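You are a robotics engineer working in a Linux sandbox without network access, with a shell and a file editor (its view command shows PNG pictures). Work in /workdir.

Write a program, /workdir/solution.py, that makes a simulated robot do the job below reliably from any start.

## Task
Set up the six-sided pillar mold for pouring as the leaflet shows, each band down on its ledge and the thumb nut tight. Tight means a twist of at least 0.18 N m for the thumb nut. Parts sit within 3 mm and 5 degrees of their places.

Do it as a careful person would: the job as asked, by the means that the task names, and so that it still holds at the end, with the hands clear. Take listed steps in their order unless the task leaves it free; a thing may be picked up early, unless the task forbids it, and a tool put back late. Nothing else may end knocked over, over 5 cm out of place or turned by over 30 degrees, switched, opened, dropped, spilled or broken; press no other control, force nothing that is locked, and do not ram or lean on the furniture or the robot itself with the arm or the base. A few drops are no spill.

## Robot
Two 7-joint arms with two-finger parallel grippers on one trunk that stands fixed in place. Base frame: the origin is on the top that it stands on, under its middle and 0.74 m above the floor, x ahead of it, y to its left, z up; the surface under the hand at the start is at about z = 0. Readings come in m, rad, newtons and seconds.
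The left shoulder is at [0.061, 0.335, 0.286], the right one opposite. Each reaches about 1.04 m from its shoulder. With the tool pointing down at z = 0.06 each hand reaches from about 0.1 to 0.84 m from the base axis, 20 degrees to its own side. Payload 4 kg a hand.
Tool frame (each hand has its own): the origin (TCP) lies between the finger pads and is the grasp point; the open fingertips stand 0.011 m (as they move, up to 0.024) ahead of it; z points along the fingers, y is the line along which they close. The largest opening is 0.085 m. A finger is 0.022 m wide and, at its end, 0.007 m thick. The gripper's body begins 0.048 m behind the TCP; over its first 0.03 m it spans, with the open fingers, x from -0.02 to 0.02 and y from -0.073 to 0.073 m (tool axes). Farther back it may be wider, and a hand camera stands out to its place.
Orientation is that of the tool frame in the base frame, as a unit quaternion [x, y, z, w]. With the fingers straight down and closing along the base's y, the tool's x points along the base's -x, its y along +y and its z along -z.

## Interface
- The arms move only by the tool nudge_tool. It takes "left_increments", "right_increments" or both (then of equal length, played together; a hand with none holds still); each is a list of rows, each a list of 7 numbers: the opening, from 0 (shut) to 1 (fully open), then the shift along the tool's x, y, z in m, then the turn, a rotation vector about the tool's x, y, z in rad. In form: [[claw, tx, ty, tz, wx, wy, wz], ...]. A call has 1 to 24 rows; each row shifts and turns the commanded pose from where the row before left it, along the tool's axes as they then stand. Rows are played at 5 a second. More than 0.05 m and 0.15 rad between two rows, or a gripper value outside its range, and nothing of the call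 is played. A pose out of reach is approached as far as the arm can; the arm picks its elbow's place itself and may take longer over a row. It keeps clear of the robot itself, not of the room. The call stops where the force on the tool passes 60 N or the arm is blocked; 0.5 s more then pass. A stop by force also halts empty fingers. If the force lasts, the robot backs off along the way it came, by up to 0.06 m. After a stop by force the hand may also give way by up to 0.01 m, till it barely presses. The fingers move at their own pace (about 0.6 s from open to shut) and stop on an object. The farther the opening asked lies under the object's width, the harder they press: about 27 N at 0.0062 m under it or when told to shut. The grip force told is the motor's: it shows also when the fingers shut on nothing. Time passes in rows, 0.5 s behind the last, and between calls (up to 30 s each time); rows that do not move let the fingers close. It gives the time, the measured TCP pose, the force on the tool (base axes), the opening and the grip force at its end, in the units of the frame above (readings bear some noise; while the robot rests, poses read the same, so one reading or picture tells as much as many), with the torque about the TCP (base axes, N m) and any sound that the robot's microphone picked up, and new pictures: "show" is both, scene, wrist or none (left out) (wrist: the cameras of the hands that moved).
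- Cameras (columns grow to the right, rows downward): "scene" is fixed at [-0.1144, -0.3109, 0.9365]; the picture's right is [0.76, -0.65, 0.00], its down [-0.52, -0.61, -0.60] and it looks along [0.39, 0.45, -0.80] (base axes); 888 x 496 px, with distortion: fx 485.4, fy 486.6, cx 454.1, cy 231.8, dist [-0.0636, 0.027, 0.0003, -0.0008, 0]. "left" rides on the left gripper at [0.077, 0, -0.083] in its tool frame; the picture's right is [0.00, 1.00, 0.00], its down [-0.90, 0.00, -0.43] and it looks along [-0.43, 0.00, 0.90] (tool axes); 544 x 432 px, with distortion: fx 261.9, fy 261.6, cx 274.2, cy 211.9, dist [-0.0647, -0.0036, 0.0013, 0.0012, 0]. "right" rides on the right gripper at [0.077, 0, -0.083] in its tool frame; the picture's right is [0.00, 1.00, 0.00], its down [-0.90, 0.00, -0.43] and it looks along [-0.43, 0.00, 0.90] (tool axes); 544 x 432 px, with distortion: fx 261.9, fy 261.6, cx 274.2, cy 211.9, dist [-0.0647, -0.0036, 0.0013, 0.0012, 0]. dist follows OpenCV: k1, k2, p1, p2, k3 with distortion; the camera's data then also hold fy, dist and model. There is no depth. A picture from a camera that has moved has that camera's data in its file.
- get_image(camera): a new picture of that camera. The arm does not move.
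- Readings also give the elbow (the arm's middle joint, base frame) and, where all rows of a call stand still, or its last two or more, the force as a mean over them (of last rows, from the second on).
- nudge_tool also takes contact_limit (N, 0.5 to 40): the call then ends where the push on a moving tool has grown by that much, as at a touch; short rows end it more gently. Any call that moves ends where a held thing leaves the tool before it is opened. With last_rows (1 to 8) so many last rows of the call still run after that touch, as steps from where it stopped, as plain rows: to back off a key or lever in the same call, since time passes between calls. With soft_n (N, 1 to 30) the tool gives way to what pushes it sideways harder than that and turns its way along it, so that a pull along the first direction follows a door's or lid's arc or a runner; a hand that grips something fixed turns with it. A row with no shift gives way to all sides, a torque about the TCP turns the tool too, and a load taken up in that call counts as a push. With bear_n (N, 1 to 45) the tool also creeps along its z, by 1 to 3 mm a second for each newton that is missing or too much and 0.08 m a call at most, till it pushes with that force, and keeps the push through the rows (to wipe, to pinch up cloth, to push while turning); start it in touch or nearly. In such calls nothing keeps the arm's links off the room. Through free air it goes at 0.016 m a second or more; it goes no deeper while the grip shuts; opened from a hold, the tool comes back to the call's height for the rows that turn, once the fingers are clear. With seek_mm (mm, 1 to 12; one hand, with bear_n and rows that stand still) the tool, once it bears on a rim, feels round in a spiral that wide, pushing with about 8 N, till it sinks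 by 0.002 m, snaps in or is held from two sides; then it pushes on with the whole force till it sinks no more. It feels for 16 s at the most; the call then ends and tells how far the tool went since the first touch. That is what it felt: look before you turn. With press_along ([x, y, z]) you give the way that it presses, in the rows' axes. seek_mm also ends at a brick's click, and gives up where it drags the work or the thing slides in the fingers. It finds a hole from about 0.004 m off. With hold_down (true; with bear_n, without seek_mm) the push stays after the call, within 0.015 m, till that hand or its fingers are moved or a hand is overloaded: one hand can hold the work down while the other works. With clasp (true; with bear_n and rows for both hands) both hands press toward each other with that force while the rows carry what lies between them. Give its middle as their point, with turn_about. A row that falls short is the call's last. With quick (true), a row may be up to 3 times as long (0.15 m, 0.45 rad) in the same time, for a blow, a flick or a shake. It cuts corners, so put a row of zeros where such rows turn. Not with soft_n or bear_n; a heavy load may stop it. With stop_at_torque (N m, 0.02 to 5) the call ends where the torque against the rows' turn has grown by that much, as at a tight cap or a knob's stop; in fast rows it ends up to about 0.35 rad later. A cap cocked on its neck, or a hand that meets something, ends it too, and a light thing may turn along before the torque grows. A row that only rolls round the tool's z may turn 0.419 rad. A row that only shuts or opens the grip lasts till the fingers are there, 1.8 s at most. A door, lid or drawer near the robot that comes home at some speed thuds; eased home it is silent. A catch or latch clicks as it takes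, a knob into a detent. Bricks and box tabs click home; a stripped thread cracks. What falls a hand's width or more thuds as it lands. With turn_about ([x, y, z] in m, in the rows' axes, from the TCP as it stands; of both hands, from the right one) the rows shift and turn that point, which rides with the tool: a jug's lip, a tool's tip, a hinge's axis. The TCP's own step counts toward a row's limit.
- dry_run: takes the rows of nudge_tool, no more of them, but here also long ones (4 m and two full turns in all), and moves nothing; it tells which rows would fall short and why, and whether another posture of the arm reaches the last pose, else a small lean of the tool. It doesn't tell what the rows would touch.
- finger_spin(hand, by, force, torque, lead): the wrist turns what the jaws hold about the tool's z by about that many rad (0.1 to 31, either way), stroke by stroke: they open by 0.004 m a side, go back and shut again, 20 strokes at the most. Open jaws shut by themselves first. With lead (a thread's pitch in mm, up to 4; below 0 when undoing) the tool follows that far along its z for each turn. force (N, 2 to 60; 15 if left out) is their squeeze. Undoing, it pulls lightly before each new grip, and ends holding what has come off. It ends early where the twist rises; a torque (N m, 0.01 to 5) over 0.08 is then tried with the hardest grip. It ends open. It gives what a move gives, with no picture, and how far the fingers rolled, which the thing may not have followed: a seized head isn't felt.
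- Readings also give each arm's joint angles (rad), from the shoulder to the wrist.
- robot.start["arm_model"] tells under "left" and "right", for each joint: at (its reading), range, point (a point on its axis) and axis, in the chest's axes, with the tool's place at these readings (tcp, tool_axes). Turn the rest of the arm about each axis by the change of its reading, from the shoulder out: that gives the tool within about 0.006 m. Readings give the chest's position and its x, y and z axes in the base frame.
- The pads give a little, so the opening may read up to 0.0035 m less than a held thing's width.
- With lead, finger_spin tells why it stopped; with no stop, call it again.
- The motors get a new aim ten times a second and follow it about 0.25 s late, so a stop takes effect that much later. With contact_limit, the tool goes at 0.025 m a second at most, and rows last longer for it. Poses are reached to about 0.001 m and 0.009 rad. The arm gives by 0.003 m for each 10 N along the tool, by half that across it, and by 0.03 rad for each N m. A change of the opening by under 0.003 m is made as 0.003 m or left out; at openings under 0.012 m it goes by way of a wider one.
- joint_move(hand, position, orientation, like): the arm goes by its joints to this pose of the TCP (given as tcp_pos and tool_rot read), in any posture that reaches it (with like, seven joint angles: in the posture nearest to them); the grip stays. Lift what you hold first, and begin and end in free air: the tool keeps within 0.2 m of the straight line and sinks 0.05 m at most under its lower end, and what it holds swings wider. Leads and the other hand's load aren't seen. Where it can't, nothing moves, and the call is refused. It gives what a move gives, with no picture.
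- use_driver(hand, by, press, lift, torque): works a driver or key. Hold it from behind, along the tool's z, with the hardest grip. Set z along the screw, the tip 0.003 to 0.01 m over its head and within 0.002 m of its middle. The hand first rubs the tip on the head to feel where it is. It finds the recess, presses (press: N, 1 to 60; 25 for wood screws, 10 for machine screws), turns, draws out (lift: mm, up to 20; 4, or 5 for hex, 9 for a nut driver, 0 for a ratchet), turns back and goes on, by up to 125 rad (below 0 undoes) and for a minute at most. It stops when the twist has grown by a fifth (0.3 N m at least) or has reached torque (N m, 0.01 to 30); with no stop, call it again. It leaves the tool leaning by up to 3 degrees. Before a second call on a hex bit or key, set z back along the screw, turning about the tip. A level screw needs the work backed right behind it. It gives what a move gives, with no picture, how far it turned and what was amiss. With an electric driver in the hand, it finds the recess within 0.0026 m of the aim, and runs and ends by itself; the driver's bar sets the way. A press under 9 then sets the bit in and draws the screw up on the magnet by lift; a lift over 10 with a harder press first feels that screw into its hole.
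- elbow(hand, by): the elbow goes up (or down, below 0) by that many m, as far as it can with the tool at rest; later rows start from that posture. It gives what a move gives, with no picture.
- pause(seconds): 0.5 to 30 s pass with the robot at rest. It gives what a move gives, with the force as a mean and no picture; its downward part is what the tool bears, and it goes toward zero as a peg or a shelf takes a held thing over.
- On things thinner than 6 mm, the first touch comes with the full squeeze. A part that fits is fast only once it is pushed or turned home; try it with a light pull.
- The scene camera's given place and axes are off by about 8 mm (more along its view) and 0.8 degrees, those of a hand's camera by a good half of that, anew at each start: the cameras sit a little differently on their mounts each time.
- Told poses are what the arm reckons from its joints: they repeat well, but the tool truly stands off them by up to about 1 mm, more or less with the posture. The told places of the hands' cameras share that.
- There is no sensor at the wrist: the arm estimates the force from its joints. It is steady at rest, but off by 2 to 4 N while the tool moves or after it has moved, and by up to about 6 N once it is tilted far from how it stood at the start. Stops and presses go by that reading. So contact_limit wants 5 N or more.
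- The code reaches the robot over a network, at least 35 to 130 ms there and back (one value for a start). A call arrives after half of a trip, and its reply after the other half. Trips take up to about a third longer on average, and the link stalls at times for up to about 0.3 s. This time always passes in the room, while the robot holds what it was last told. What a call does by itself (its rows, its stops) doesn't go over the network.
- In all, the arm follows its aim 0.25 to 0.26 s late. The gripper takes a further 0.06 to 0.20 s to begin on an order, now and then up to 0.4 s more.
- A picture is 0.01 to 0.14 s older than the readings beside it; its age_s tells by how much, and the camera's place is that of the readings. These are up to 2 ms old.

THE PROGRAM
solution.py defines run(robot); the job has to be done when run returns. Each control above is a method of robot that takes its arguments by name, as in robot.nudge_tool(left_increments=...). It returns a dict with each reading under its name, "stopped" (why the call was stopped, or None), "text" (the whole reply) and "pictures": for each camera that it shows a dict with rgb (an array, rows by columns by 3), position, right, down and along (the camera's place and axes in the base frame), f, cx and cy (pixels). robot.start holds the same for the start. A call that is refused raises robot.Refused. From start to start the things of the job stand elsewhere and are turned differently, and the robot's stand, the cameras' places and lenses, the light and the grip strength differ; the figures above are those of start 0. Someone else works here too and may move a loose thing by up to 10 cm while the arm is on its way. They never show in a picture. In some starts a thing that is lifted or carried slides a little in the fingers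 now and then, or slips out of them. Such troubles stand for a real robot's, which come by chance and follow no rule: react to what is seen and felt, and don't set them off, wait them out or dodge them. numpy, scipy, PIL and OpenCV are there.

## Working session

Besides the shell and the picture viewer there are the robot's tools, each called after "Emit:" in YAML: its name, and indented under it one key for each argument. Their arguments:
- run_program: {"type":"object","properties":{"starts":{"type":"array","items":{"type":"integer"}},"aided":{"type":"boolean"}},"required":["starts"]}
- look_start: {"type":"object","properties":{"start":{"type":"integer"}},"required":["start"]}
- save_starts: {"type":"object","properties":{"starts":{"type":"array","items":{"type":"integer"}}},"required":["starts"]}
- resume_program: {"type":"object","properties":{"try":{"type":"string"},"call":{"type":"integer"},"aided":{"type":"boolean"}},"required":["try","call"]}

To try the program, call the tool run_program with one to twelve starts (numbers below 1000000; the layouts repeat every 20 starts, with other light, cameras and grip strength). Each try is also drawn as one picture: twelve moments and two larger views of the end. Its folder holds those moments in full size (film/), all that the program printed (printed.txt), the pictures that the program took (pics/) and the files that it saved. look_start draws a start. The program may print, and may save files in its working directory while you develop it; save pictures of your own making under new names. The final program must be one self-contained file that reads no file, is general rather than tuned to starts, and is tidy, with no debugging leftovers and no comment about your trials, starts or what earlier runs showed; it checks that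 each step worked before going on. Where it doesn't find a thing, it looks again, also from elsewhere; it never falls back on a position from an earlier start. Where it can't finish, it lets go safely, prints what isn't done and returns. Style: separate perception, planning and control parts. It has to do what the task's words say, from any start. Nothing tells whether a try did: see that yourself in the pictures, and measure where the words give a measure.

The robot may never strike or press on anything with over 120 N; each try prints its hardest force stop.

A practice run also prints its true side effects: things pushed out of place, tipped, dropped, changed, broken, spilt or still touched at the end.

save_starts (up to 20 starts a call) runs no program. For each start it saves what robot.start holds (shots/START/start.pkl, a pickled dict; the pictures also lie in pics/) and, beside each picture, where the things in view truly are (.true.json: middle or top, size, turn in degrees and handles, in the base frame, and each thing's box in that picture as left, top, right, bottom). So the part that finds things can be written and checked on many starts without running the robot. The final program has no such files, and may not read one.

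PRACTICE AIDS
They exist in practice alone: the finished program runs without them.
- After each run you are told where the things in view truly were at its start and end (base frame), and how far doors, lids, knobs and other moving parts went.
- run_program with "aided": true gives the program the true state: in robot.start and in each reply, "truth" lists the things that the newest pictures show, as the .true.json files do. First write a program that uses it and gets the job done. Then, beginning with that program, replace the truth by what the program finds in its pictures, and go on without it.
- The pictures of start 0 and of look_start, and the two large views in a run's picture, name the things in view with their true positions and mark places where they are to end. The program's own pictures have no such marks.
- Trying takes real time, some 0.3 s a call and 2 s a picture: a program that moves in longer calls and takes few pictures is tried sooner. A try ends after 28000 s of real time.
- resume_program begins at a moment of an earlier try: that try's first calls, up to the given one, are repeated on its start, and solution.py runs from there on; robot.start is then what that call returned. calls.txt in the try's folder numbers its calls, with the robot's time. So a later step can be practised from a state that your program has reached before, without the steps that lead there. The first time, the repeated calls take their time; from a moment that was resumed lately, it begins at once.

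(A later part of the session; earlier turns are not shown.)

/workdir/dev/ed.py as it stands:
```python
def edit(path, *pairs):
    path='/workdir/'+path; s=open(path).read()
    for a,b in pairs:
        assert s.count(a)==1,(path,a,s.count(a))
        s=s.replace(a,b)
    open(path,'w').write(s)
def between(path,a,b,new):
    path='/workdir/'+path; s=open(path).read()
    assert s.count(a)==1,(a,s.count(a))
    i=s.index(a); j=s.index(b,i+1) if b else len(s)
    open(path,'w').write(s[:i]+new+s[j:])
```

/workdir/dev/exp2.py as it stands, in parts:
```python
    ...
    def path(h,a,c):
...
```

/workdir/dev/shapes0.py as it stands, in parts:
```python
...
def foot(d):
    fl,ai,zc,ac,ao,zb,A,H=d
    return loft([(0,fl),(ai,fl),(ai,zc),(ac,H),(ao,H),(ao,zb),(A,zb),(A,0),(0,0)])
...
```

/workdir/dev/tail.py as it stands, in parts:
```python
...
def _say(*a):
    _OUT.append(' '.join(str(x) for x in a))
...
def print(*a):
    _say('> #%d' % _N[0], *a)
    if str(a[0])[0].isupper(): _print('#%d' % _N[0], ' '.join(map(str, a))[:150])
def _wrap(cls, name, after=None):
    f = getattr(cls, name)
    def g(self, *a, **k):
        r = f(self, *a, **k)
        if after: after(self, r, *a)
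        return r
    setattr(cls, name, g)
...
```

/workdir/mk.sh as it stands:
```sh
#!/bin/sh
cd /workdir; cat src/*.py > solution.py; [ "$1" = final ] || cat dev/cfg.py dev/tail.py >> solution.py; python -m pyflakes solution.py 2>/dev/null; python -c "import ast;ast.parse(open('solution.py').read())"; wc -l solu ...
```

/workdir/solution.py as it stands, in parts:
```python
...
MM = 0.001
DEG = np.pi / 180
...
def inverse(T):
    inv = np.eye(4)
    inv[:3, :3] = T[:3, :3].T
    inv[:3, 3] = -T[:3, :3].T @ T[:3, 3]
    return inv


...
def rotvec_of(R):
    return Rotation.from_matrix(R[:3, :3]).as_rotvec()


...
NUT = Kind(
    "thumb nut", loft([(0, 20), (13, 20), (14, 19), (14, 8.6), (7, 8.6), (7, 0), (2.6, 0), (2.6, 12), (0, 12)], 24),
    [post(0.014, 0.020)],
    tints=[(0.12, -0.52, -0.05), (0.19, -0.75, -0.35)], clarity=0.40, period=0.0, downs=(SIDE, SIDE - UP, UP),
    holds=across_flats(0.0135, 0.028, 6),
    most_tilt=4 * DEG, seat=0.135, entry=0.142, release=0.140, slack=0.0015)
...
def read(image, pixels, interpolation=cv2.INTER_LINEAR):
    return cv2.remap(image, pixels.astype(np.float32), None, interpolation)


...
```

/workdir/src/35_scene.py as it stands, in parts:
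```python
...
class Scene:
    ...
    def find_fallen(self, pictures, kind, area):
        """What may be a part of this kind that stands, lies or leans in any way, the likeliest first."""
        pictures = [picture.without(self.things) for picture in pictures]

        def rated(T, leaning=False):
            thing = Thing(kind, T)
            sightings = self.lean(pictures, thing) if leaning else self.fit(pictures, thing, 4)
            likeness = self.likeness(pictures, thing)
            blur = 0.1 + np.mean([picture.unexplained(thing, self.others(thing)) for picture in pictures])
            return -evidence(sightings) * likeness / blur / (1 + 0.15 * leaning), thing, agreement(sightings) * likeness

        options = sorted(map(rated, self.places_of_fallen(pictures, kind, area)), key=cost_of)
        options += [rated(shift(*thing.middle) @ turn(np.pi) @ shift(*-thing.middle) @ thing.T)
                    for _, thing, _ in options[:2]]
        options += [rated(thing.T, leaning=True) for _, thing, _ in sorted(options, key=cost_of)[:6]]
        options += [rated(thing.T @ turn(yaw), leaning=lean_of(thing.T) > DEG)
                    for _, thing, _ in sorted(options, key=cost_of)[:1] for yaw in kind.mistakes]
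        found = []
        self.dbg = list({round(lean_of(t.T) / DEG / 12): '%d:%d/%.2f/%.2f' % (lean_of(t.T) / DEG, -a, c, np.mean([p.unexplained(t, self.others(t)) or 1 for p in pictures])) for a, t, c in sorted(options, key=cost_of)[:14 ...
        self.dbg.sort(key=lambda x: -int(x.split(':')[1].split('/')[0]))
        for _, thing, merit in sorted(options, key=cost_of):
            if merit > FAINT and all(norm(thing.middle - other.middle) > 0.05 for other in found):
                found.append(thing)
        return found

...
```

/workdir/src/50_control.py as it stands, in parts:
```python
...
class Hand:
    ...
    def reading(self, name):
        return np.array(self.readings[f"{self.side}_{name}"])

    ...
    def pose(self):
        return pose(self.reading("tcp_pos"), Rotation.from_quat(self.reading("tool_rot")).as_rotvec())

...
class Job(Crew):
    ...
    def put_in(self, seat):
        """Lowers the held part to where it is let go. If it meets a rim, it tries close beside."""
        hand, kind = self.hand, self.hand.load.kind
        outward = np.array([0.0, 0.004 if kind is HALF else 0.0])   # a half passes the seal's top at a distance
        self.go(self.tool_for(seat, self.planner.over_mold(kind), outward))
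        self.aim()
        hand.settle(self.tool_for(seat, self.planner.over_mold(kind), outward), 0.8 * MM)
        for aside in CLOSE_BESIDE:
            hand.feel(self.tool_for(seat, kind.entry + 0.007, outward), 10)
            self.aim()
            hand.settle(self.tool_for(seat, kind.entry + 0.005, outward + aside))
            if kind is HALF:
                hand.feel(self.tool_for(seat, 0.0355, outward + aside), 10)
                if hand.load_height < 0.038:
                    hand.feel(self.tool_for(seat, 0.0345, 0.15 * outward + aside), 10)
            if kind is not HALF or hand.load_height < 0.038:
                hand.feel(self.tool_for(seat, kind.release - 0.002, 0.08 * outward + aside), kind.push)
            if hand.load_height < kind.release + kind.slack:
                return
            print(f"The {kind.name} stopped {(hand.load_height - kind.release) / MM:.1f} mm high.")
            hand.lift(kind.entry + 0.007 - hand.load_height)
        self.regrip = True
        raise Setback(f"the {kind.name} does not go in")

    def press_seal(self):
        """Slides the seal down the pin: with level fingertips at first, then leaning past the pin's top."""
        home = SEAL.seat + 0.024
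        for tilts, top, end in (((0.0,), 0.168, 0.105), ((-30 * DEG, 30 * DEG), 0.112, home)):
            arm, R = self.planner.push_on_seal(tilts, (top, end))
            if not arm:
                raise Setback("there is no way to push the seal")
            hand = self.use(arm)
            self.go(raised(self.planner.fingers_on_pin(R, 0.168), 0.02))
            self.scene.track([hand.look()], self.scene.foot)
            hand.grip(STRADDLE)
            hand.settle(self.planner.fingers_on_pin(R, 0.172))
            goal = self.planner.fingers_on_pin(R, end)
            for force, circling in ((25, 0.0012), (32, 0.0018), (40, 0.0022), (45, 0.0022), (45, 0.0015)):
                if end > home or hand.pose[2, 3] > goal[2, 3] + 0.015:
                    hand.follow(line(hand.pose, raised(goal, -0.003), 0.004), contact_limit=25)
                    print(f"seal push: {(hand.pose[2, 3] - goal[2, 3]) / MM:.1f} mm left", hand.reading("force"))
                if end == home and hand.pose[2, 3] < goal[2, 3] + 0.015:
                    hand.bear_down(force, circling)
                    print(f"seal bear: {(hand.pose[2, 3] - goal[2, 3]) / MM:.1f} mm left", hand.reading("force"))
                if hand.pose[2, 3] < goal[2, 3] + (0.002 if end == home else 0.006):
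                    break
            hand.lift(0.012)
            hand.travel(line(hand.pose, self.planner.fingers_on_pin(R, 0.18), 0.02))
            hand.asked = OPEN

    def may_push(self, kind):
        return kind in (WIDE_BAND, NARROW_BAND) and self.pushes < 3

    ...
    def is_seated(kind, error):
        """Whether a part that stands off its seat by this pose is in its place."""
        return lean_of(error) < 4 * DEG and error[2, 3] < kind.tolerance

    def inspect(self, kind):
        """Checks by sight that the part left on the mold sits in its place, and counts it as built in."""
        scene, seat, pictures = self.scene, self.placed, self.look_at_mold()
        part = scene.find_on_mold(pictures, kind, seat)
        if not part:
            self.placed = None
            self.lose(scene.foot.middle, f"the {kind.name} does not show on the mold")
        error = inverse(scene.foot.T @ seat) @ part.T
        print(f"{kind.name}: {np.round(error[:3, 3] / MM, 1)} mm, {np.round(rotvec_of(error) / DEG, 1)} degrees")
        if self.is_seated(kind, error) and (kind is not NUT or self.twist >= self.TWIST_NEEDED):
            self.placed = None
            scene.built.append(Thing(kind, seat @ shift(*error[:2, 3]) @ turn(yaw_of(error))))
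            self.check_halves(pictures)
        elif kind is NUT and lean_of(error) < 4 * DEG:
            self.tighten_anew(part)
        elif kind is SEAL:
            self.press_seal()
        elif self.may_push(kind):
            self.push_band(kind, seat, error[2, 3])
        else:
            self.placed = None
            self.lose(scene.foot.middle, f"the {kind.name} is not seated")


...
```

```bash
cd /workdir; cat src/30_perception.py
```

```text
# ======================================================================================
# Perception
# ======================================================================================

OPPONENT = np.array([[1, 1, 1], [1, -1, 0], [1, 1, -2]], np.float32).T
SAMPLE_PX = 3.0


def gradients(channels):
    soft = cv2.GaussianBlur(channels, (0, 0), 0.7)
    return cv2.Sobel(soft, -1, 1, 0) / 8, cv2.Sobel(soft, -1, 0, 1) / 8


def edge_field(channels):
    """For each pixel, the doubled angle of its edge as a vector that saturates at length 1."""
    gx, gy = gradients(channels)
    total = np.ones((1, 3), np.float32)
    xx, xy, yy = (cv2.transform(product, total) for product in (gx * gx, gx * gy, gy * gy))
    return cv2.merge([xx - yy, 2 * xy]) / (xx + yy + 30)[..., None]


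def doubled(tangent):
    """The vector that edge_field holds on a clear edge along this direction."""
    x, y = np.moveaxis(unit(tangent), -1, 0)
    return np.stack([y * y - x * x, -2 * x * y], -1)


def read(image, pixels, interpolation=cv2.INTER_LINEAR):
    return cv2.remap(image, pixels.astype(np.float32), None, interpolation)


def hidden(points, triangles):
    """Which points lie behind a triangle, seen from the origin."""
    a, b, c = np.moveaxis(triangles, 1, 0)
    normal = np.cross(b - a, c - a)
    facing = dot(normal, a) < 0
    a, b, c, normal = a[facing], b[facing], c[facing], normal[facing]
    within = np.all([points @ np.cross(p, q).T <= 0 for p, q in ((a, b), (b, c), (c, a))], axis=0)
    depth = dot(normal, a) / np.minimum(points @ normal.T, -1e-18)
    return np.any(within & (depth < 1 - 0.4 * MM / norm(points)[:, None]), axis=1)


def showing(solid, points, index, hiders=()):
    """Which edge points of a solid show from the origin."""
    facing = dot(solid.edges[index, 2:], points[:, None]) < 0
    shows = np.where(solid.smooth[index], facing[:, 0] != facing[:, 1], facing.any(axis=1))
    shows[shows] = ~hidden(points[shows], np.concatenate([solid.triangles, *hiders]))
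    return shows


@dataclass(eq=False)
class Mount:
    """Where a camera truly sits on its hand."""

    T: np.ndarray = field(default_factory=CAMERA_MOUNT.copy)


class Picture:
    """A picture of a hand's camera. T is the tool's pose when it was taken."""

    def __init__(self, data, tool, mount, opening, load=None):
        self.T = self.told = tool
        self.mount, self.hand, self.load = mount, hand_solid(opening), load
        self.focal = np.array([data["f"], data.get("fy", data["f"])])
        self.centre = np.array([data["cx"], data["cy"]])
        self.distortion = data.get("dist", np.zeros(5))
        self.rgb = np.ascontiguousarray(data["rgb"], np.uint8)
        self.size = np.array(self.rgb.shape[1::-1])
        grain = np.median(np.hypot(*gradients(self.rgb @ OPPONENT))[:self.size[1] // 2], axis=(0, 1))
        self.mixing = OPPONENT / np.maximum(grain, 0.2)     # from colours to channels in units of their grain
        self.edges = edge_field(self.rgb @ self.mixing)
        self.known = np.zeros(self.rgb.shape[:2], np.uint8)     # where edges are wiped out,
        self.veiled = self.known                                # and where none are asked for

    def without(self, things):
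        """The same picture with the edges of these things wiped out."""
        bare = copy.copy(self)
        bare.veiled = self.mask(self.hiders(thing for thing in things if thing.kind is LEAFLET))
        bare.known = bare.veiled.copy()
        for s in (Sighting(self, thing, things) for thing in things):
            for x, y in np.round(s.pixels(s.frame())[0]).astype(int):
                cv2.circle(bare.known, (x, y), 2, 1, -1)
        bare.edges = self.edges * (1 - bare.known[..., None])
        return bare

    def blurred(self, width):
        """The same picture with edges that are felt from farther off."""
        soft = copy.copy(self)
        soft.edges = cv2.GaussianBlur(self.edges, (0, 0), width)
        return soft

    def to_camera(self, held=False):
        """From the base frame, or for a held thing from the tool frame, to the camera's."""
        return inverse(self.mount.T if held else self.T @ self.mount.T)

    def project(self, points):
        k1, k2, p1, p2 = self.distortion[:4]
        depth = np.maximum(points[..., 2], 1e-4)
        x, y = np.clip(points[..., 0] / depth, -4, 4), np.clip(points[..., 1] / depth, -4, 4)
        r2 = np.minimum(x * x + y * y, 3.0)
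        radial = 1 + k1 * r2 + k2 * r2 * r2
        return np.stack([x * radial + 2 * p1 * x * y + p2 * (r2 + 2 * x * x),
                         y * radial + p1 * (r2 + 2 * y * y) + 2 * p2 * x * y], -1) * self.focal + self.centre

    def frames(self, pixels):
        x, y = np.clip(pixels, 0, self.size - 1).astype(int).T
        return np.all((pixels > 4) & (pixels < self.size - 5), axis=-1) & (self.veiled[y, x] == 0)

    def triangles(self, thing):
        return apply(self.to_camera(thing.held) @ thing.T, thing.kind.solid.triangles)

    def hiders(self, things=(), but=None):
        """The triangles of things, of the hand and of its load, in the camera's frame."""
        shapes = [self.triangles(thing) for thing in [*things, self.load] if thing not in (None, but)]
        return shapes + [apply(self.to_camera(True), self.hand.triangles)]

    def mask(self, shapes):
        mask = np.zeros(self.rgb.shape[:2], np.uint8)
        triangles = np.concatenate(shapes)
        for corners in self.project(triangles[triangles[..., 2].max(axis=1) > 0.02]):
            cv2.fillConvexPoly(mask, np.round(corners * 16).astype(np.int32), 1, shift=4)
        return mask

    def paleness(self):
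        """An image that is white where the picture is clearly less yellow than the table."""
        light, _, yellow = cv2.split(cv2.blur(self.rgb @ OPPONENT, (3, 3)))
        yellow /= light + 12
        table = np.percentile(yellow[:self.size[1] // 2], 70)
        return np.interp(table - yellow, (0.04, 0.10), (0, 255)).astype(np.uint8)

    def tint(self, thing, others):
        """A thing's colour beside that of the table round it, or None if it hardly shows."""
        def grown(mask, width):
            return cv2.dilate(mask, np.ones((width, width), np.uint8))

        inside = self.mask([self.triangles(thing)])
        table = grown(inside | self.mask(self.hiders(others)), 7) == 0
        beside = table & (grown(inside, 31) > 0)
        if beside.sum() < 300:
            beside = table & (grown(inside, 121) > 0)
        pixels = [self.rgb[inside > self.mask(self.hiders())], self.rgb[beside]]
        if min(map(len, pixels)) < 60:
            return None
        red, green, blue = np.subtract(*[np.log(np.median(p, axis=0) + 4) for p in pixels])
        return np.array([red - green, blue - green, green])

    def unexplained(self, thing, others):
        """The share of the changes of hue round a thing that its silhouette does not account for."""
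        middle = apply(self.to_camera(), thing.middle)
        window = np.zeros(self.known.shape, np.uint8)
        radius = int(0.6 * thing.kind.solid.size * self.focal[0] / max(middle[2], 0.05))
        cv2.circle(window, tuple(self.project(middle).astype(int)), radius, 1, -1)
        window = window > self.mask(self.hiders(others))
        inside = self.mask([self.triangles(thing)])[window] > 0
        if min(inside.sum(), (~inside).sum()) < 30:
            return 1.0
        light = np.log(self.rgb[window] + 4.0)
        hue = light[:, ::2] - light[:, 1:2]
        return sum(part.mean() * hue[part].var(axis=0).sum() for part in (inside, ~inside)) / hue.var(axis=0).sum()


class Sighting:
    """The edges of one thing that one picture should show."""

    def __init__(self, picture, thing, others=()):
        self.picture, self.thing = picture, thing
        solid, C = thing.kind.solid, self.frame()
        spacing = SAMPLE_PX * max(norm(apply(C, solid.middle)), 0.08) / picture.focal[0]
        points, index = solid.sample(spacing)
        framed = picture.frames(picture.project(apply(C, points)))
        points, index = points[framed], index[framed]
        shows = showing(solid.moved(C), apply(C, points), index, picture.hiders(others, thing))
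        lines = solid.edges[index[shows], 1] - solid.edges[index[shows], 0]
        self.points, self.steps = points[shows], lines / np.ceil(norm(lines) / spacing)[:, None]
        self.weights = np.minimum(norm(self.pixels(C)[1]) / SAMPLE_PX, 1)

    def frame(self):
        return self.picture.to_camera(self.thing.held) @ self.thing.T

    def pixels(self, frames):
        """Where the points fall in the picture, and which way their edges run."""
        at = self.picture.project(apply(frames, self.points))
        return at, self.picture.project(apply(frames, self.points + self.steps)) - at

    def support(self, poses):
        """For each pose of the thing, how much of its outline falls on edges of the picture."""
        at, tangent = self.pixels(self.picture.to_camera(self.thing.held) @ poses)
        return dot(read(self.picture.edges, at), doubled(tangent)) @ self.weights

    def match(self, radius):
        """Normals, distances along them to the nearest clear edges, and the trust in each."""
        at, tangent = self.pixels(self.frame())
        along = unit(tangent)
        normal = along[:, ::-1] * (-1, 1)
        reach = np.arange(-radius - 1, radius + 1.01, 0.5)
        rays = at[:, None] + reach[:, None] * normal[:, None]
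        profile = np.mean([read(self.picture.rgb, rays + aside * along[:, None], cv2.INTER_CUBIC)
                           for aside in (-1.5, -0.5, 0.5, 1.5)], axis=0) @ self.picture.mixing
        slope = norm(profile[:, 2:] - profile[:, :-2])
        before, here, after = slope[:, :-2], slope[:, 1:-1], slope[:, 2:]
        merit = (here > before) * (here >= after) * np.sqrt(here) * np.exp(-1.4 * (reach[2:-2] / radius) ** 2)
        best = np.arange(len(at)), merit.argmax(axis=1)
        before, here, after = before[best], here[best], after[best]
        miss = reach[2:-2][best[1]] + 0.25 * (before - after) / np.minimum(before - 2 * here + after, -1e-6)
        trust = (merit[best] > 0) * here ** 2 / (here ** 2 + 100) * self.weights
        return normal, np.where(trust > 0, miss, 0), trust


def sight(pictures, thing, others=()):
    return [s for s in (Sighting(picture, thing, others) for picture in pictures) if s.weights.sum() > 8]


def agreement(sightings, poses=None):
    """How well the pictures bear a thing out at its pose, or at each of these, from 0 to 1."""
    if poses is None:
        return agreement(sightings, sightings[0].thing.T[None])[0] if sightings else 0.0
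    return sum(s.support(poses) for s in sightings) / (20 + sum(s.weights.sum() for s in sightings))


def evidence(sightings):
    """Grows with each piece of outline that shows, and shrinks with each that should show but does not."""
    return (agreement(sightings) - 0.2) * sum(s.weights.sum() for s in sightings)


class Freedom:
    """Lets a fit shift and turn its owner's pose about a pivot, by about the spread (mm, degrees)."""

    def __init__(self, owner, spread, pivot=None, prior=None):
        self.owner = owner
        self.spread = np.maximum(spread, 1e-3) * np.repeat([MM, DEG], 3)
        self.prior = owner.T if prior is None else prior
        self.pivot = shift(*self.prior[:3, 3]) if pivot is None else pivot

    def offset(self):
        D = inverse(self.pivot) @ self.owner.T @ inverse(self.prior) @ self.pivot
        return np.concatenate([D[:3, 3], rotvec_of(D)])

    def posed(self, offsets):
        D = np.tile(np.eye(4), (len(offsets), 1, 1))
        D[:, :3, :3], D[:, :3, 3] = Rotation.from_rotvec(offsets[:, 3:]).as_matrix(), offsets[:, :3]
        return self.pivot @ D @ (inverse(self.pivot) @ self.prior)

    def sweep(self, sightings, steps, counts):
        """Moves the owner to the best pose on a grid of offsets."""
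        if sightings:
            axes = [step * np.arange(-count, count + 1) for step, count in zip(steps, counts)]
            grid = np.array(list(itertools.product(*axes))) * np.repeat([MM, DEG], 3)
            poses = self.posed(self.offset() + grid)
            scores = np.concatenate([agreement(sightings, poses[i:i + 1000]) for i in range(0, len(poses), 1000)])
            self.owner.T = poses[np.argmax(scores)]

    def climb(self, sightings, draws):
        """Moves the owner to the best of many poses, scattered by the spread, that are not sunk into the table."""
        if sightings:
            poses = self.posed(self.offset() + np.pad(draws, ((1, 0), (0, 0))) * self.spread)
            poses[:, 2, 3] -= np.minimum(apply(poses, self.owner.kind.solid.corners)[..., 2].min(axis=1), 0)
            self.owner.T = poses[np.argmax(agreement(sightings, poses))]


def wobble(picture):
    """The freedom of a picture's pose, which the arm knows only so well."""
    return Freedom(picture, (0.5, 0.5, 0.4, 0.08, 0.08, 0.08), picture.told, picture.told)


def refine(sightings, freedoms, radii=(2.5, 2, 1.5, 1.5)):
    """Moves the free poses until the outlines lie on the pictures' edges (Gauss-Newton)."""
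    slots = {id(freedom.owner): i for i, freedom in enumerate(freedoms)}
    stiffness = 1 / np.concatenate([freedom.spread for freedom in freedoms]) ** 2
    for radius in radii:
        offsets = np.concatenate([freedom.offset() for freedom in freedoms])
        H, pull = np.diag(stiffness), -stiffness * offsets
        for s in sightings:
            picture, held = s.picture, s.thing.held
            normal, miss, trust = s.match(radius)
            trust = trust / (1 + (miss / (0.35 * radius)) ** 2) ** 2 / 0.6 ** 2
            X = apply(s.frame(), s.points)
            slope = np.stack([dot(picture.project(X + 1e-5 * axis) - picture.project(X), normal) / 1e-5
                              for axis in np.eye(3)], 1)
            links = [(s.thing, held, 1), (picture.mount, True, -1)] + [(picture, False, -1)] * (not held)
            J, columns = [], []
            for owner, on_tool, sign in links:
                if id(owner) in slots:
                    i = slots[id(owner)]
                    F = picture.to_camera(on_tool) @ freedoms[i].pivot @ shift(*offsets[6 * i:6 * i + 3])
                    local = sign * slope @ F[:3, :3]
                    J += [local, np.cross(apply(inverse(F), X), local)]
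                    columns += range(6 * i, 6 * i + 6)
            J = np.concatenate(J, 1)
            H[np.ix_(columns, columns)] += J.T @ (J * trust[:, None])
            pull[columns] += J.T @ (trust * miss)
        offsets += np.linalg.solve(H, pull)
        for freedom, offset in zip(freedoms, offsets.reshape(-1, 1, 6)):
            freedom.owner.T = freedom.posed(offset)[0]


class TopView:
    """Several pictures laid over each other on level planes: their edges and their paleness.

    A level edge of a thing falls on one line in all pictures only on the plane of its height.
    """

    def __init__(self, pictures, area, cell, hiders=()):
        self.pictures, self.cell = pictures, cell
        self.grid = np.stack(np.meshgrid(*[np.arange(low, high, cell) for low, high in zip(*area)]), -1)
        self.layers, self.images = {}, []
        level = np.pad(self.grid, ((0, 0), (0, 0), (0, 1)), constant_values=0.02)
        self.free = np.all([block.distance(level) > 0 for thing in hiders for block in thing.blocks], axis=0)
        for picture in pictures:
            clear = cv2.erode(1 - picture.mask(picture.hiders(hiders)), np.ones((7, 7), np.uint8), borderValue=0)
            clear &= 1 - picture.known
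            pixel = (picture.T @ picture.mount.T)[2, 3] / picture.focal[0]
            image = cv2.GaussianBlur(cv2.merge([picture.rgb, picture.paleness()]), (0, 0), 0.3 * cell / pixel)
            self.images.append((image, 255 * clear))

    def layer(self, level, channel):
        """Channels 0 and 1 hold the edges; channel 2 runs from -1 for table to 1 for pale things."""
        if level not in self.layers:
            points = np.pad(self.grid, ((0, 0), (0, 0), (0, 1)), constant_values=2 * self.cell * level)
            total, count = 0.0, 0.5
            for picture, images in zip(self.pictures, self.images):
                pixels = picture.project(apply(picture.to_camera(), points).astype(np.float32))
                image, clear = (read(image, pixels).astype(np.float32) for image in images)
                seen = (clear[..., None] > 252).astype(np.float32)
                total += seen * cv2.merge([edge_field(image[..., :3] @ picture.mixing), image[..., 3] / 127.5 - 1])
                count += seen
            self.layers[level] = [np.round(127 * each).astype(np.int8) for each in cv2.split(total / count)]
        return self.layers[level][channel].astype(np.float32)

    def peaks(self, points, wanted, period, count):
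        """The best places for a pattern: points, and for each yaw what the layers should hold at them."""
        levels = np.round(points[:, 2] / (2 * self.cell)).astype(int)
        radius = int(norm(points[:, :2]).max() / self.cell) + 2
        best, best_yaw = np.full(self.grid.shape[:2], -np.inf), np.zeros(self.grid.shape[:2])
        for yaw in np.linspace(0, period, int(period * radius / 2) + 1, endpoint=False):
            cells = np.round(apply(turn(yaw), points)[:, :2] / self.cell).astype(int) + radius
            score = 0.0
            for level, (channel, values) in itertools.product(set(levels), wanted(yaw).items()):
                kernel = np.zeros((2 * radius + 1,) * 2, np.float32)
                np.add.at(kernel, tuple(cells[levels == level].T[::-1]), values[levels == level])
                score += cv2.filter2D(self.layer(level, channel), -1, kernel, borderType=cv2.BORDER_CONSTANT)
            best_yaw[score > best] = yaw
            best = np.maximum(best, score)
        peaks = np.argwhere((best == ndimage.maximum_filter(best, 7)) & (best > 0) & self.free)
        peaks = peaks[np.argsort(-best[tuple(peaks.T)])[:count]]
        return [shift(*self.grid[row, column]) @ turn(best_yaw[row, column]) for row, column in peaks]

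    def places_of(self, kind, rest, count):
        """The likeliest poses of a kind that stands or lies on the table as rest says."""
        solid = kind.solid.moved(rest)
        points, index = solid.sample(self.cell)
        lines = unit(solid.edges[index, 1] - solid.edges[index, 0])
        eyes = [turn(a) @ shift(0.18, 0, -0.42) for a in np.arange(8) * np.pi / 4]
        weights = np.mean([showing(solid.moved(E), apply(E, points), index) for E in eyes], axis=0)
        weights *= 1 - lines[:, 2] ** 2
        level = (weights > 0) & (np.abs(lines[:, 2]) < 0.8)

        def wanted(yaw):
            return dict(enumerate(doubled(apply(turn(yaw), lines[level])[:, :2]).T * weights[level]))

        period = kind.period if abs(rest[2, 2]) > 0.99 else 2 * np.pi
        return [T @ rest for T in self.peaks(points[level], wanted, period, count)]

    def places_of_leaflet(self, count):
        """The likeliest poses of a pale slope with bare table before it and beside it."""
        face = np.array(list(itertools.product(np.linspace(-0.2, 0.2, 21), np.linspace(0.01, 0.2, 8), [0])))
        beside = np.array(list(itertools.product((-0.24, -0.22, 0.22, 0.24), np.linspace(0, 0.1, 8), [0])))
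        before = np.array(list(itertools.product(np.linspace(-0.2, 0.2, 21), (-0.11, -0.13), [0])))
        points = np.concatenate([apply(LEAFLET_SLOPE, face), apply(LEAFLET_SLOPE, beside), before])
        signs = np.where(np.arange(len(points)) < len(face), 1.0, -2.0)
        return self.peaks(points, lambda yaw: {2: signs}, 2 * np.pi, count)
```

```bash
cd /workdir; python - <<'E'
import sys,re; sys.path.insert(0,'dev')
from ed import *
p='src/50_control.py'
edit(p,
('''                    print(f"seal push: {(hand.pose[2, 3] - goal[2, 3]) / MM:.1f} mm left", hand.reading("force"))
''',''),
('''                    print(f"seal bear: {(hand.pose[2, 3] - goal[2, 3]) / MM:.1f} mm left", hand.reading("force"))
''',''),
('''            print(f"The {kind.name} stopped {(hand.load_height - kind.release) / MM:.1f} mm high.")
''',''),
('''        print(f"{kind.name}: {np.round(error[:3, 3] / MM, 1)} mm, {np.round(rotvec_of(error) / DEG, 1)} degrees")
        if self.is_seated(kind, error) and (kind is not NUT or self.twist >= self.TWIST_NEEDED):
''','''        doubtful = (kind is NUT and self.twist < self.TWIST_NEEDED
                    or self.may_push(kind) and not self.pushes and error[2, 3] > 1.5 * MM)
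        if self.is_seated(kind, error) and not doubtful:
'''))
s=open('src/35_scene.py').read()
s='\n'.join(l for l in s.split('\n') if 'self.dbg' not in l); open('src/35_scene.py','w').write(s)
E
cat >> dev/tail.py <<'E'
def _onmold(sc, part, pictures, kind, seat):
    if part:
        e = inverse(sc.foot.T @ seat) @ part.T
        _say('> #%d' % _N[0], kind.name + ':', np.round(e[:3, 3] / MM, 1), 'mm', np.round(rotvec_of(e) / DEG, 1))
_wrap(Scene, 'find_on_mold', _onmold)
_wrap(Hand, 'bear_down', lambda h, r, *a: _say('   #%d bear' % _N[0], a, 'z %.4f' % h.pose[2, 3], h.reading('force')))
E
./mk.sh; awk 'length>120{print FILENAME": "FNR": "length}' src/*.py; python - <<'E'
import ast,re,collections
s=open('/workdir/solution.py').read().split('# ---- development hooks')[0]
t=ast.parse(s); names=[]
for n in ast.walk(t):
    if isinstance(n,(ast.FunctionDef,ast.ClassDef)): names.append(n.name)
    if isinstance(n,ast.Name) and isinstance(n.ctx,ast.Store): names.append(n.id)
    if isinstance(n,ast.Attribute) and isinstance(n.ctx,ast.Store): names.append(n.attr)
    if isinstance(n,ast.alias): names.append(n.name)
    if isinstance(n,ast.arg): names.append(n.arg)
print([n for n in set(names) if len(re.findall(r'\b'+re.escape(n)+r'\b',s))<2])
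# unused locals / args
for f in ast.walk(t):
    if isinstance(f,ast.FunctionDef):
        st={n.id for n in ast.walk(f) if isinstance(n,ast.Name) and isinstance(n.ctx,ast.Store)}|{a.arg for a in f.args.args}
        ld={n.id for n in ast.walk(f) if isinstance(n,ast.Name) and isinstance(n.ctx,ast.Load)}
        u=st-ld-{'_','self'}
        if u: print(f.name,u)
E
```

```text
2372 solution.py
src/20_models.py: 126: 124
src/40_planning.py: 123: 121
['_SEED', '_DROPS', '_UNTIL', '__add__', 'numpy', '_STATE']
```

Emit:
run_program:
  starts: [317,318,319,320,321,322,323,324]

```text
start 317: the program ran to its end; ended at 809 s after 386 calls; force stops 0; side effects: none; picture: runs/048_start317/film.png
truly, at the start (base frame, m): mold foot middle [0.362, 0.013, 0.015], turned -22.0 degrees; wick pin middle [0.377, 0.42, 0.064], turned 175.0 degrees; mold seal middle [0.193, 0.236, 0.012], turned 74.0 degrees; mold half middle [0.376, 0.237, 0.055], turned 87.0 degrees; mold half middle [0.188, 0.132, 0.055], turned 137.0 degrees; wide band middle [0.183, 0.032, 0.008], turned -81.0 degrees; narrow band middle [0.195, -0.154, 0.008], turned -48.0 degrees; centering cap middle [0.306, 0.186, 0.008], turned -3.0 degrees; thumb nut middle [0.347, -0.15, 0.01], turned 81.0 degrees; leaflet middle [0.579, -0.021, 0.133], turned -88.0 degrees
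truly, at the end (base frame, m): mold foot middle [0.362, 0.013, 0.015], turned -22.0 degrees; mold half middle [0.376, 0.015, 0.075], turned -83.0 degrees; mold half middle [0.348, 0.011, 0.075], turned 97.0 degrees; wide band middle [0.361, 0.013, 0.05], turned -83.0 degrees; narrow band middle [0.362, 0.013, 0.104], turned -23.0 degrees; centering cap middle [0.361, 0.013, 0.127], turned -83.0 degrees; thumb nut middle [0.362, 0.013, 0.145], turned 73.0 degrees
#230 Setback: the wide band does not show between the fingers.
#379 Twist on the nut: 0.27 N m.
#386 The mold is set up.

start 318: the program ran to its end; ended at 1156 s after 260 calls; force stops 0; side effects: none; picture: runs/048_start318/film.png
truly, at the start (base frame, m): mold foot middle [0.267, -0.016, 0.015], turned 4.0 degrees; wick pin middle [0.031, 0.139, 0.064], turned 160.0 degrees; mold seal middle [0.201, 0.321, 0.012], turned 10.0 degrees; mold half middle [0.317, 0.301, 0.055], turned 1.0 degrees; mold half middle [0.212, 0.186, 0.055], turned -59.0 degrees; wide band middle [0.206, -0.268, 0.008], turned 154.0 degrees; narrow band middle [0.396, -0.146, 0.008], turned 61.0 degrees; centering cap middle [0.307, 0.212, 0.008], turned 38.0 degrees; thumb nut middle [0.139, -0.031, 0.01], turned 172.0 degrees; leaflet middle [0.504, 0.184, 0.133], turned -94.0 degrees; fall candle middle [0.835, 0.258, 0.084], turned -81.0 degrees
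truly, at the end (base frame, m): mold foot middle [0.267, -0.016, 0.015], turned 4.0 degrees; wick pin middle [0.391, 0.102, 0.013], turned -28.0 degrees; mold seal middle [0.201, 0.321, 0.012], turned 10.0 degrees; mold half middle [0.317, 0.301, 0.055], turned 1.0 degrees; mold half middle [0.212, 0.186, 0.055], turned -59.0 degrees; wide band middle [0.206, -0.268, 0.008], turned 154.0 degrees; narrow band middle [0.396, -0.146, 0.008], turned 61.0 degrees; centering cap middle [0.307, 0.212, 0.008], turned 38.0 degrees; thumb nut middle [0.139, -0.031, 0.01], turned 172.0 degrees
#69 Setback: the left hand was stopped: stopped in row 24 (left hand): the held thing left the tool; the commanded pose is now the measured one.
#71 Setback: the wick pin is not in the hand.
#86 Setback: the wick pin is out of the hands' reach.
#100 Setback: the wick pin is out of the hands' reach.
#115 Setback: the wick pin is out of the hands' reach.
#129 Setback: the wick pin is out of the hands' reach.
#144 Setback: the wick pin is out of the hands' reach.
#158 Setback: the wick pin is out of the hands' reach.
#172 Setback: the wick pin is out of the hands' reach.
#187 Setback: the wick pin is out of the hands' reach.
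#201 Setback: the wick pin is out of the hands' reach.
#215 Setback: the wick pin is out of the hands' reach.
#230 Setback: the wick pin is out of the hands' reach.
#244 Setback: the wick pin is out of the hands' reach.
#258 Setback: the wick pin is out of the hands' reach.
#258 Giving up: the wick pin could not be built in.
#260 Not done: wick pin, seal, mold half, mold half, wide band, narrow band, centering cap, thumb nut

start 319: the program ran to its end; ended at 941 s after 434 calls; force stops 0; side effects: none; picture: runs/048_start319/film.png
truly, at the start (base frame, m): mold foot middle [0.376, -0.031, 0.015], turned 71.0 degrees; wick pin middle [0.162, -0.216, 0.064], turned -99.0 degrees; mold seal middle [0.541, 0.02, 0.012], turned -71.0 degrees; mold half middle [0.123, -0.02, 0.055], turned -165.0 degrees; mold half middle [0.093, 0.071, 0.055], turned 109.0 degrees; wide band middle [0.511, -0.225, 0.008], turned -36.0 degrees; narrow band middle [0.635, -0.134, 0.008], turned -15.0 degrees; centering cap middle [0.635, -0.235, 0.008], turned 166.0 degrees; thumb nut middle [0.737, 0.043, 0.01], turned 104.0 degrees; leaflet middle [0.393, 0.214, 0.133], turned 5.0 degrees
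truly, at the end (base frame, m): mold foot middle [0.376, -0.031, 0.015], turned 71.0 degrees; wick pin middle [0.376, -0.031, 0.078], turned -112.0 degrees; mold half middle [0.365, -0.04, 0.075], turned 130.0 degrees; mold half middle [0.387, -0.022, 0.075], turned -50.0 degrees; wide band middle [0.376, -0.031, 0.05], turned 10.0 degrees; narrow band middle [0.376, -0.031, 0.104], turned 70.0 degrees; centering cap middle [0.376, -0.031, 0.127], turned -110.0 degrees; thumb nut middle [0.376, -0.031, 0.145], turned 1.0 degrees; fall candle middle [0.334, 0.587, 0.084], turned -6.0 degrees; pillar candle middle [0.34, 0.79, 0.196], turned -50.0 degrees; pillar candle middle [0.23, 0.79, 0.211], turned 114.0 degrees; fall candle middle [0.476, 0.585, 0.084], turned 0.0 degrees; pillar candle middle [0.45, 0.79, 0.181], turned -130.0 degrees; fall candle middle [0.192, 0.585, 0.084], turned 9.0 degrees; display riser middle [0.405, 0.79, 0.088], turned 0.0 degrees; fall candle middle [0.618, 0.585, 0.084], turned 7.0 degrees
#427 Twist on the nut: 0.41 N m.
#434 The mold is set up.

start 320: the program ran to its end; ended at 764 s after 372 calls; force stops 0; side effects: none; picture: runs/048_start320/film.png
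truly, at the start (base frame, m): mold foot middle [0.355, 0.058, 0.015], turned -83.0 degrees; wick pin middle [0.26, 0.389, 0.064], turned -117.0 degrees; mold seal middle [0.364, 0.416, 0.012], turned -113.0 degrees; mold half middle [0.145, 0.212, 0.055], turned -168.0 degrees; mold half middle [0.332, 0.236, 0.055], turned 65.0 degrees; wide band middle [0.161, 0.138, 0.008], turned 0.0 degrees; narrow band middle [0.239, -0.21, 0.008], turned -7.0 degrees; centering cap middle [0.37, -0.274, 0.008], turned -147.0 degrees; thumb nut middle [0.191, 0.053, 0.01], turned -136.0 degrees; leaflet middle [0.591, 0.079, 0.133], turned -99.0 degrees
truly, at the end (base frame, m): mold foot middle [0.355, 0.058, 0.015], turned -83.0 degrees; wick pin middle [0.355, 0.058, 0.078], turned 154.0 degrees; mold half middle [0.349, 0.045, 0.075], turned 156.0 degrees; mold half middle [0.361, 0.071, 0.075], turned -24.0 degrees; wide band middle [0.355, 0.058, 0.05], turned -25.0 degrees; narrow band middle [0.355, 0.058, 0.104], turned 36.0 degrees; centering cap middle [0.355, 0.058, 0.127], turned 156.0 degrees; thumb nut middle [0.355, 0.058, 0.145], turned 164.0 degrees
#365 Twist on the nut: 0.33 N m.
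#372 The mold is set up.

start 321: the program ran to its end; ended at 784 s after 365 calls; force stops 0; side effects: none; picture: runs/048_start321/film.png
truly, at the start (base frame, m): mold foot middle [0.243, 0.049, 0.015], turned -91.0 degrees; wick pin middle [0.383, -0.029, 0.064], turned -15.0 degrees; mold seal middle [0.053, 0.129, 0.012], turned -61.0 degrees; mold half middle [0.248, 0.209, 0.055], turned 72.0 degrees; mold half middle [0.37, 0.198, 0.055], turned -52.0 degrees; wide band middle [0.119, -0.216, 0.008], turned 29.0 degrees; narrow band middle [0.108, -0.052, 0.008], turned -166.0 degrees; centering cap middle [0.4, -0.131, 0.008], turned -27.0 degrees; thumb nut middle [0.331, -0.267, 0.01], turned 137.0 degrees; leaflet middle [0.564, 0.052, 0.133], turned -87.0 degrees
truly, at the end (base frame, m): mold foot middle [0.243, 0.049, 0.015], turned -91.0 degrees; mold half middle [0.235, 0.036, 0.075], turned 148.0 degrees; mold half middle [0.25, 0.06, 0.075], turned -32.0 degrees; wide band middle [0.243, 0.049, 0.05], turned -92.0 degrees; narrow band middle [0.242, 0.049, 0.104], turned 147.0 degrees; centering cap middle [0.242, 0.048, 0.127], turned 28.0 degrees; thumb nut middle [0.243, 0.049, 0.145], turned 70.0 degrees
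#357 Twist on the nut: 0.34 N m.
#365 The mold is set up.

start 322: the program ran to its end; ended at 1025 s after 492 calls; force stops 0; side effects: none; picture: runs/048_start322/film.png
truly, at the start (base frame, m): mold foot middle [0.393, 0.024, 0.015], turned -71.0 degrees; wick pin middle [0.404, 0.206, 0.064], turned 93.0 degrees; mold seal middle [0.313, 0.289, 0.012], turned -161.0 degrees; mold half middle [0.262, 0.11, 0.055], turned 84.0 degrees; mold half middle [0.334, 0.446, 0.055], turned 71.0 degrees; wide band middle [0.246, -0.013, 0.008], turned 2.0 degrees; narrow band middle [0.111, -0.028, 0.008], turned -36.0 degrees; centering cap middle [0.474, -0.166, 0.008], turned 177.0 degrees; thumb nut middle [0.151, 0.102, 0.01], turned 83.0 degrees; leaflet middle [0.613, 0.158, 0.133], turned -93.0 degrees
truly, at the end (base frame, m): mold foot middle [0.393, 0.024, 0.015], turned -72.0 degrees; wick pin middle [0.393, 0.024, 0.078], turned -14.0 degrees; mold half middle [0.38, 0.02, 0.075], turned 108.0 degrees; mold half middle [0.407, 0.028, 0.075], turned -72.0 degrees; wide band middle [0.393, 0.024, 0.05], turned 108.0 degrees; narrow band middle [0.393, 0.024, 0.104], turned -12.0 degrees; centering cap middle [0.393, 0.024, 0.127], turned -132.0 degrees; thumb nut middle [0.393, 0.024, 0.145], turned 102.0 degrees
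#343 Setback: the right hand was stopped: stopped in row 5 (right hand): the held thing left the tool; the commanded pose is now the measured one.
#344 Setback: the thumb nut is not in the hand.
#485 Twist on the nut: 0.28 N m.
#492 The mold is set up.

start 323: the program ran to its end; ended at 811 s after 395 calls; force stops 0; side effects: none; picture: runs/048_start323/film.png
truly, at the start (base frame, m): mold foot middle [0.394, -0.104, 0.015], turned 76.0 degrees; wick pin middle [0.185, -0.013, 0.064], turned 44.0 degrees; mold seal middle [0.403, 0.112, 0.012], turned -1.0 degrees; mold half middle [0.395, 0.035, 0.055], turned 127.0 degrees; mold half middle [0.217, 0.1, 0.055], turned -159.0 degrees; wide band middle [0.27, -0.354, 0.008], turned -8.0 degrees; narrow band middle [0.299, -0.246, 0.008], turned 98.0 degrees; centering cap middle [0.179, -0.208, 0.008], turned 161.0 degrees; thumb nut middle [0.267, -0.172, 0.01], turned -167.0 degrees; leaflet middle [0.605, -0.046, 0.133], turned -88.0 degrees
truly, at the end (base frame, m): mold foot middle [0.394, -0.104, 0.015], turned 76.0 degrees; wick pin middle [0.394, -0.104, 0.078], turned 73.0 degrees; mold half middle [0.404, -0.094, 0.075], turned -45.0 degrees; mold half middle [0.384, -0.114, 0.075], turned 135.0 degrees; wide band middle [0.394, -0.104, 0.05], turned 15.0 degrees; narrow band middle [0.394, -0.104, 0.104], turned 75.0 degrees; centering cap middle [0.394, -0.104, 0.127], turned 135.0 degrees; thumb nut middle [0.394, -0.104, 0.145], turned 129.0 degrees
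#43 Leaving out a view: the right hand did not get to its place.
#52 Leaving out a view: the right hand did not get to its place.
#387 Twist on the nut: 0.30 N m.
#395 The mold is set up.

start 324: the program ran to its end; ended at 802 s after 372 calls; force stops 0; side effects: none; picture: runs/048_start324/film.png
truly, at the start (base frame, m): mold foot middle [0.373, 0.02, 0.015], turned 83.0 degrees; wick pin middle [0.155, 0.057, 0.064], turned 76.0 degrees; mold seal middle [0.39, -0.172, 0.012], turned -148.0 degrees; mold half middle [0.163, -0.162, 0.055], turned -125.0 degrees; mold half middle [0.252, -0.077, 0.055], turned 69.0 degrees; wide band middle [0.637, -0.081, 0.008], turned 115.0 degrees; narrow band middle [0.679, -0.205, 0.008], turned -32.0 degrees; centering cap middle [0.629, 0.085, 0.008], turned -73.0 degrees; thumb nut middle [0.723, 0.079, 0.01], turned -23.0 degrees; leaflet middle [0.469, 0.246, 0.133], turned -1.0 degrees
truly, at the end (base frame, m): mold foot middle [0.373, 0.02, 0.015], turned 83.0 degrees; wick pin middle [0.373, 0.02, 0.078], turned -39.0 degrees; mold half middle [0.388, 0.018, 0.075], turned -98.0 degrees; mold half middle [0.359, 0.022, 0.075], turned 82.0 degrees; wide band middle [0.373, 0.02, 0.05], turned 142.0 degrees; narrow band middle [0.374, 0.019, 0.104], turned 82.0 degrees; centering cap middle [0.373, 0.02, 0.127], turned -158.0 degrees; thumb nut middle [0.373, 0.02, 0.145], turned 37.0 degrees; pillar candle middle [0.33, 0.79, 0.211], turned 114.0 degrees; fall candle middle [0.292, 0.585, 0.084], turned 9.0 degrees; fall candle middle [0.434, 0.587, 0.084], turned -6.0 degrees; pillar candle middle [0.44, 0.79, 0.196], turned -50.0 degrees; fall candle middle [0.15, 0.588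, 0.084], turned -8.0 degrees; fall candle middle [0.576, 0.585, 0.084], turned 0.0 degrees; pillar candle middle [0.55, 0.79, 0.181], turned -130.0 degrees; display riser middle [0.505, 0.79, 0.088], turned 0.0 degrees
#238 Setback: the wide band does not show between the fingers.
#364 Twist on the nut: 0.31 N m.
#372 The mold is set up.
```

```bash
cd /workdir; sed -n 1,40p runs/048_start318/log.txt | cut -c1-220; cat dev/show.py dev/t21.py; python dev/show.py 048_start318 80 83 86
```

```text
   #52 grasp ('left', 'wick pin', 2, array([-141.,    8.,   -0.]), array([0.028, 0.139, 0.107]))
   #55 track wick pin True [ 31.6 139.4] 39.5 agr 0.67
   #55 track thumb nut False [138.4 -30.6] 2.8 agr 0.15
   #57 track wick pin True [ 31.3 139.3] 39.9 agr 0.69
   #57 track wick pin True [ 31.3 139.3] 39.8 agr 0.72
   #61 feel left [-0.8  0.5 -0.1] F [ 0.8 -0.5  1.7]
   #66 grip 0.0000 -> 0.0048 F 17.1
   #68 load wick pin True agr 0.70 open 0.0048 drift [0. 0. 0.] [0. 0. 0.]
   #69 SOUND heard: thud
   #69 nudge_tool stopped: stopped in row 24 (left hand): the held thing left the tool; the commanded pose is now the measured one [2.6 1.2 2.9]
> #69 Setback: the left hand was stopped: stopped in row 24 (left hand): the held thing left the tool; the commanded pose is now the measured one.
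> #71 Setback: the wick pin is not in the hand.
   #72 grip 0.0125 -> 0.0128 F 0.0
   #80 found wick pin 4  [(array([0.392, 0.102, 0.013]), 100)]
   #86 found wick pin 3  [(array([0.392, 0.101, 0.013]), 100)]
   #86 grasp None
   #86 grasp None
   #86 grasp None
   #86 grasp None
> #86 Setback: the wick pin is out of the hands' reach.
   #94 found wick pin 4  [(array([0.391, 0.102, 0.013]), 100)]
   #100 found wick pin 3  [(array([0.391, 0.102, 0.013]), 100)]
   #100 grasp None
   #100 grasp None
   #100 grasp None
   #100 grasp None
> #100 Setback: the wick pin is out of the hands' reach.
   #108 found wick pin 4  [(array([0.391, 0.102, 0.013]), 100)]
   #115 found wick pin 3  [(array([0.391, 0.101, 0.013]), 100)]
   #115 grasp None
   #115 grasp None
   #115 grasp None
   #115 grasp None
> #115 Setback: the wick pin is out of the hands' reach.
   #123 found wick pin 4  [(array([0.391, 0.102, 0.013]), 100)]
   #129 found wick pin 3  [(array([0.391, 0.102, 0.013]), 100)]
   #129 grasp None
   #129 grasp None
   #129 grasp None
   #129 grasp None
exec(open('/workdir/dev/load.py').read())
S=pickle.load(open(glob.glob(f'/workdir/runs/{sys.argv[1]}*/shots.pkl')[0],'rb'))
K={k.name:k for k in NAMES.values()}
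ims=[]
for c in map(int,sys.argv[2:]):
    s=min(S,key=lambda s:abs(s['call']-c))
    p=Picture(s,s['tcp'],Mount(s['mount']),s['opening'])
    th=[Thing(K[n],T,K[n].holds[0] if h else None) for n,T,h in s['scene']]
    im,_=draw(p,th,2); cv2.putText(im,'%d %s'%(s['call'],s['tag'][-28:]),(5,20),0,0.7,(0,0,255),2)
    ims.append(im if len(sys.argv)<5 else cv2.resize(im,None,fx=0.6,fy=0.6,interpolation=cv2.INTER_AREA))
sheet(ims,min(len(ims),2 if len(ims)<5 else 3),'/workdir/dev/o.png')
# replays the planner on the scene of a shot: RUN call kind
exec(open('/workdir/dev/load.py').read())
K={k.name:k for k in NAMES.values()}
def scene_at(run,call):
    S=pickle.load(open(glob.glob(f'/workdir/runs/{run}*/shots.pkl')[0],'rb')); s=min(S,key=lambda s:abs(s['call']-call))
    sc=Scene(); sc.calibrated=True; load=None
    for n,T,h in s['scene']:
        if h: load=(K[n],T)
        elif n=='leaflet': sc.leaflet=Thing(LEAFLET,T)
        elif n=='foot': sc.foot=Thing(FOOT,T)
        elif norm((T[:3,3]-sc.foot.T[:3,3])[:2])<0.005 and T[2,2]>0.999: sc.built.append(Thing(K[n],inverse(sc.foot.T)@T))
        else: sc.loose.append(Thing(K[n],T))
    n=int(run.split('start')[1]); st=pickle.load(open(f'/workdir/shots/{n%20}/start.pkl','rb'))
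    return sc,Planner([Arm(st,x) for x in('left','right')],sc),s,load
if __name__=='__main__' and len(sys.argv)>3:
    sc,pl,s,_=scene_at(sys.argv[1],int(sys.argv[2])); k=K[sys.argv[3]]
    print([(t.kind.name,t.middle.round(3)) for t in sc.loose])
    t0=time.time(); g=pl.grasp_for(sc.loose_of(k)) or pl.grasp_to_free(sc.loose_of(k))
    print(g and (g.arm.side,g.thing.kind.name,g.thing.kind.holds.index(g.load.hold),tool_angles(g.pick)/DEG,g.pick[:3,3]),time.time()-t0)
    if g: print(pl.spot_for(g.arm,g.load), pl.any_spot(g.arm,g.load))
```

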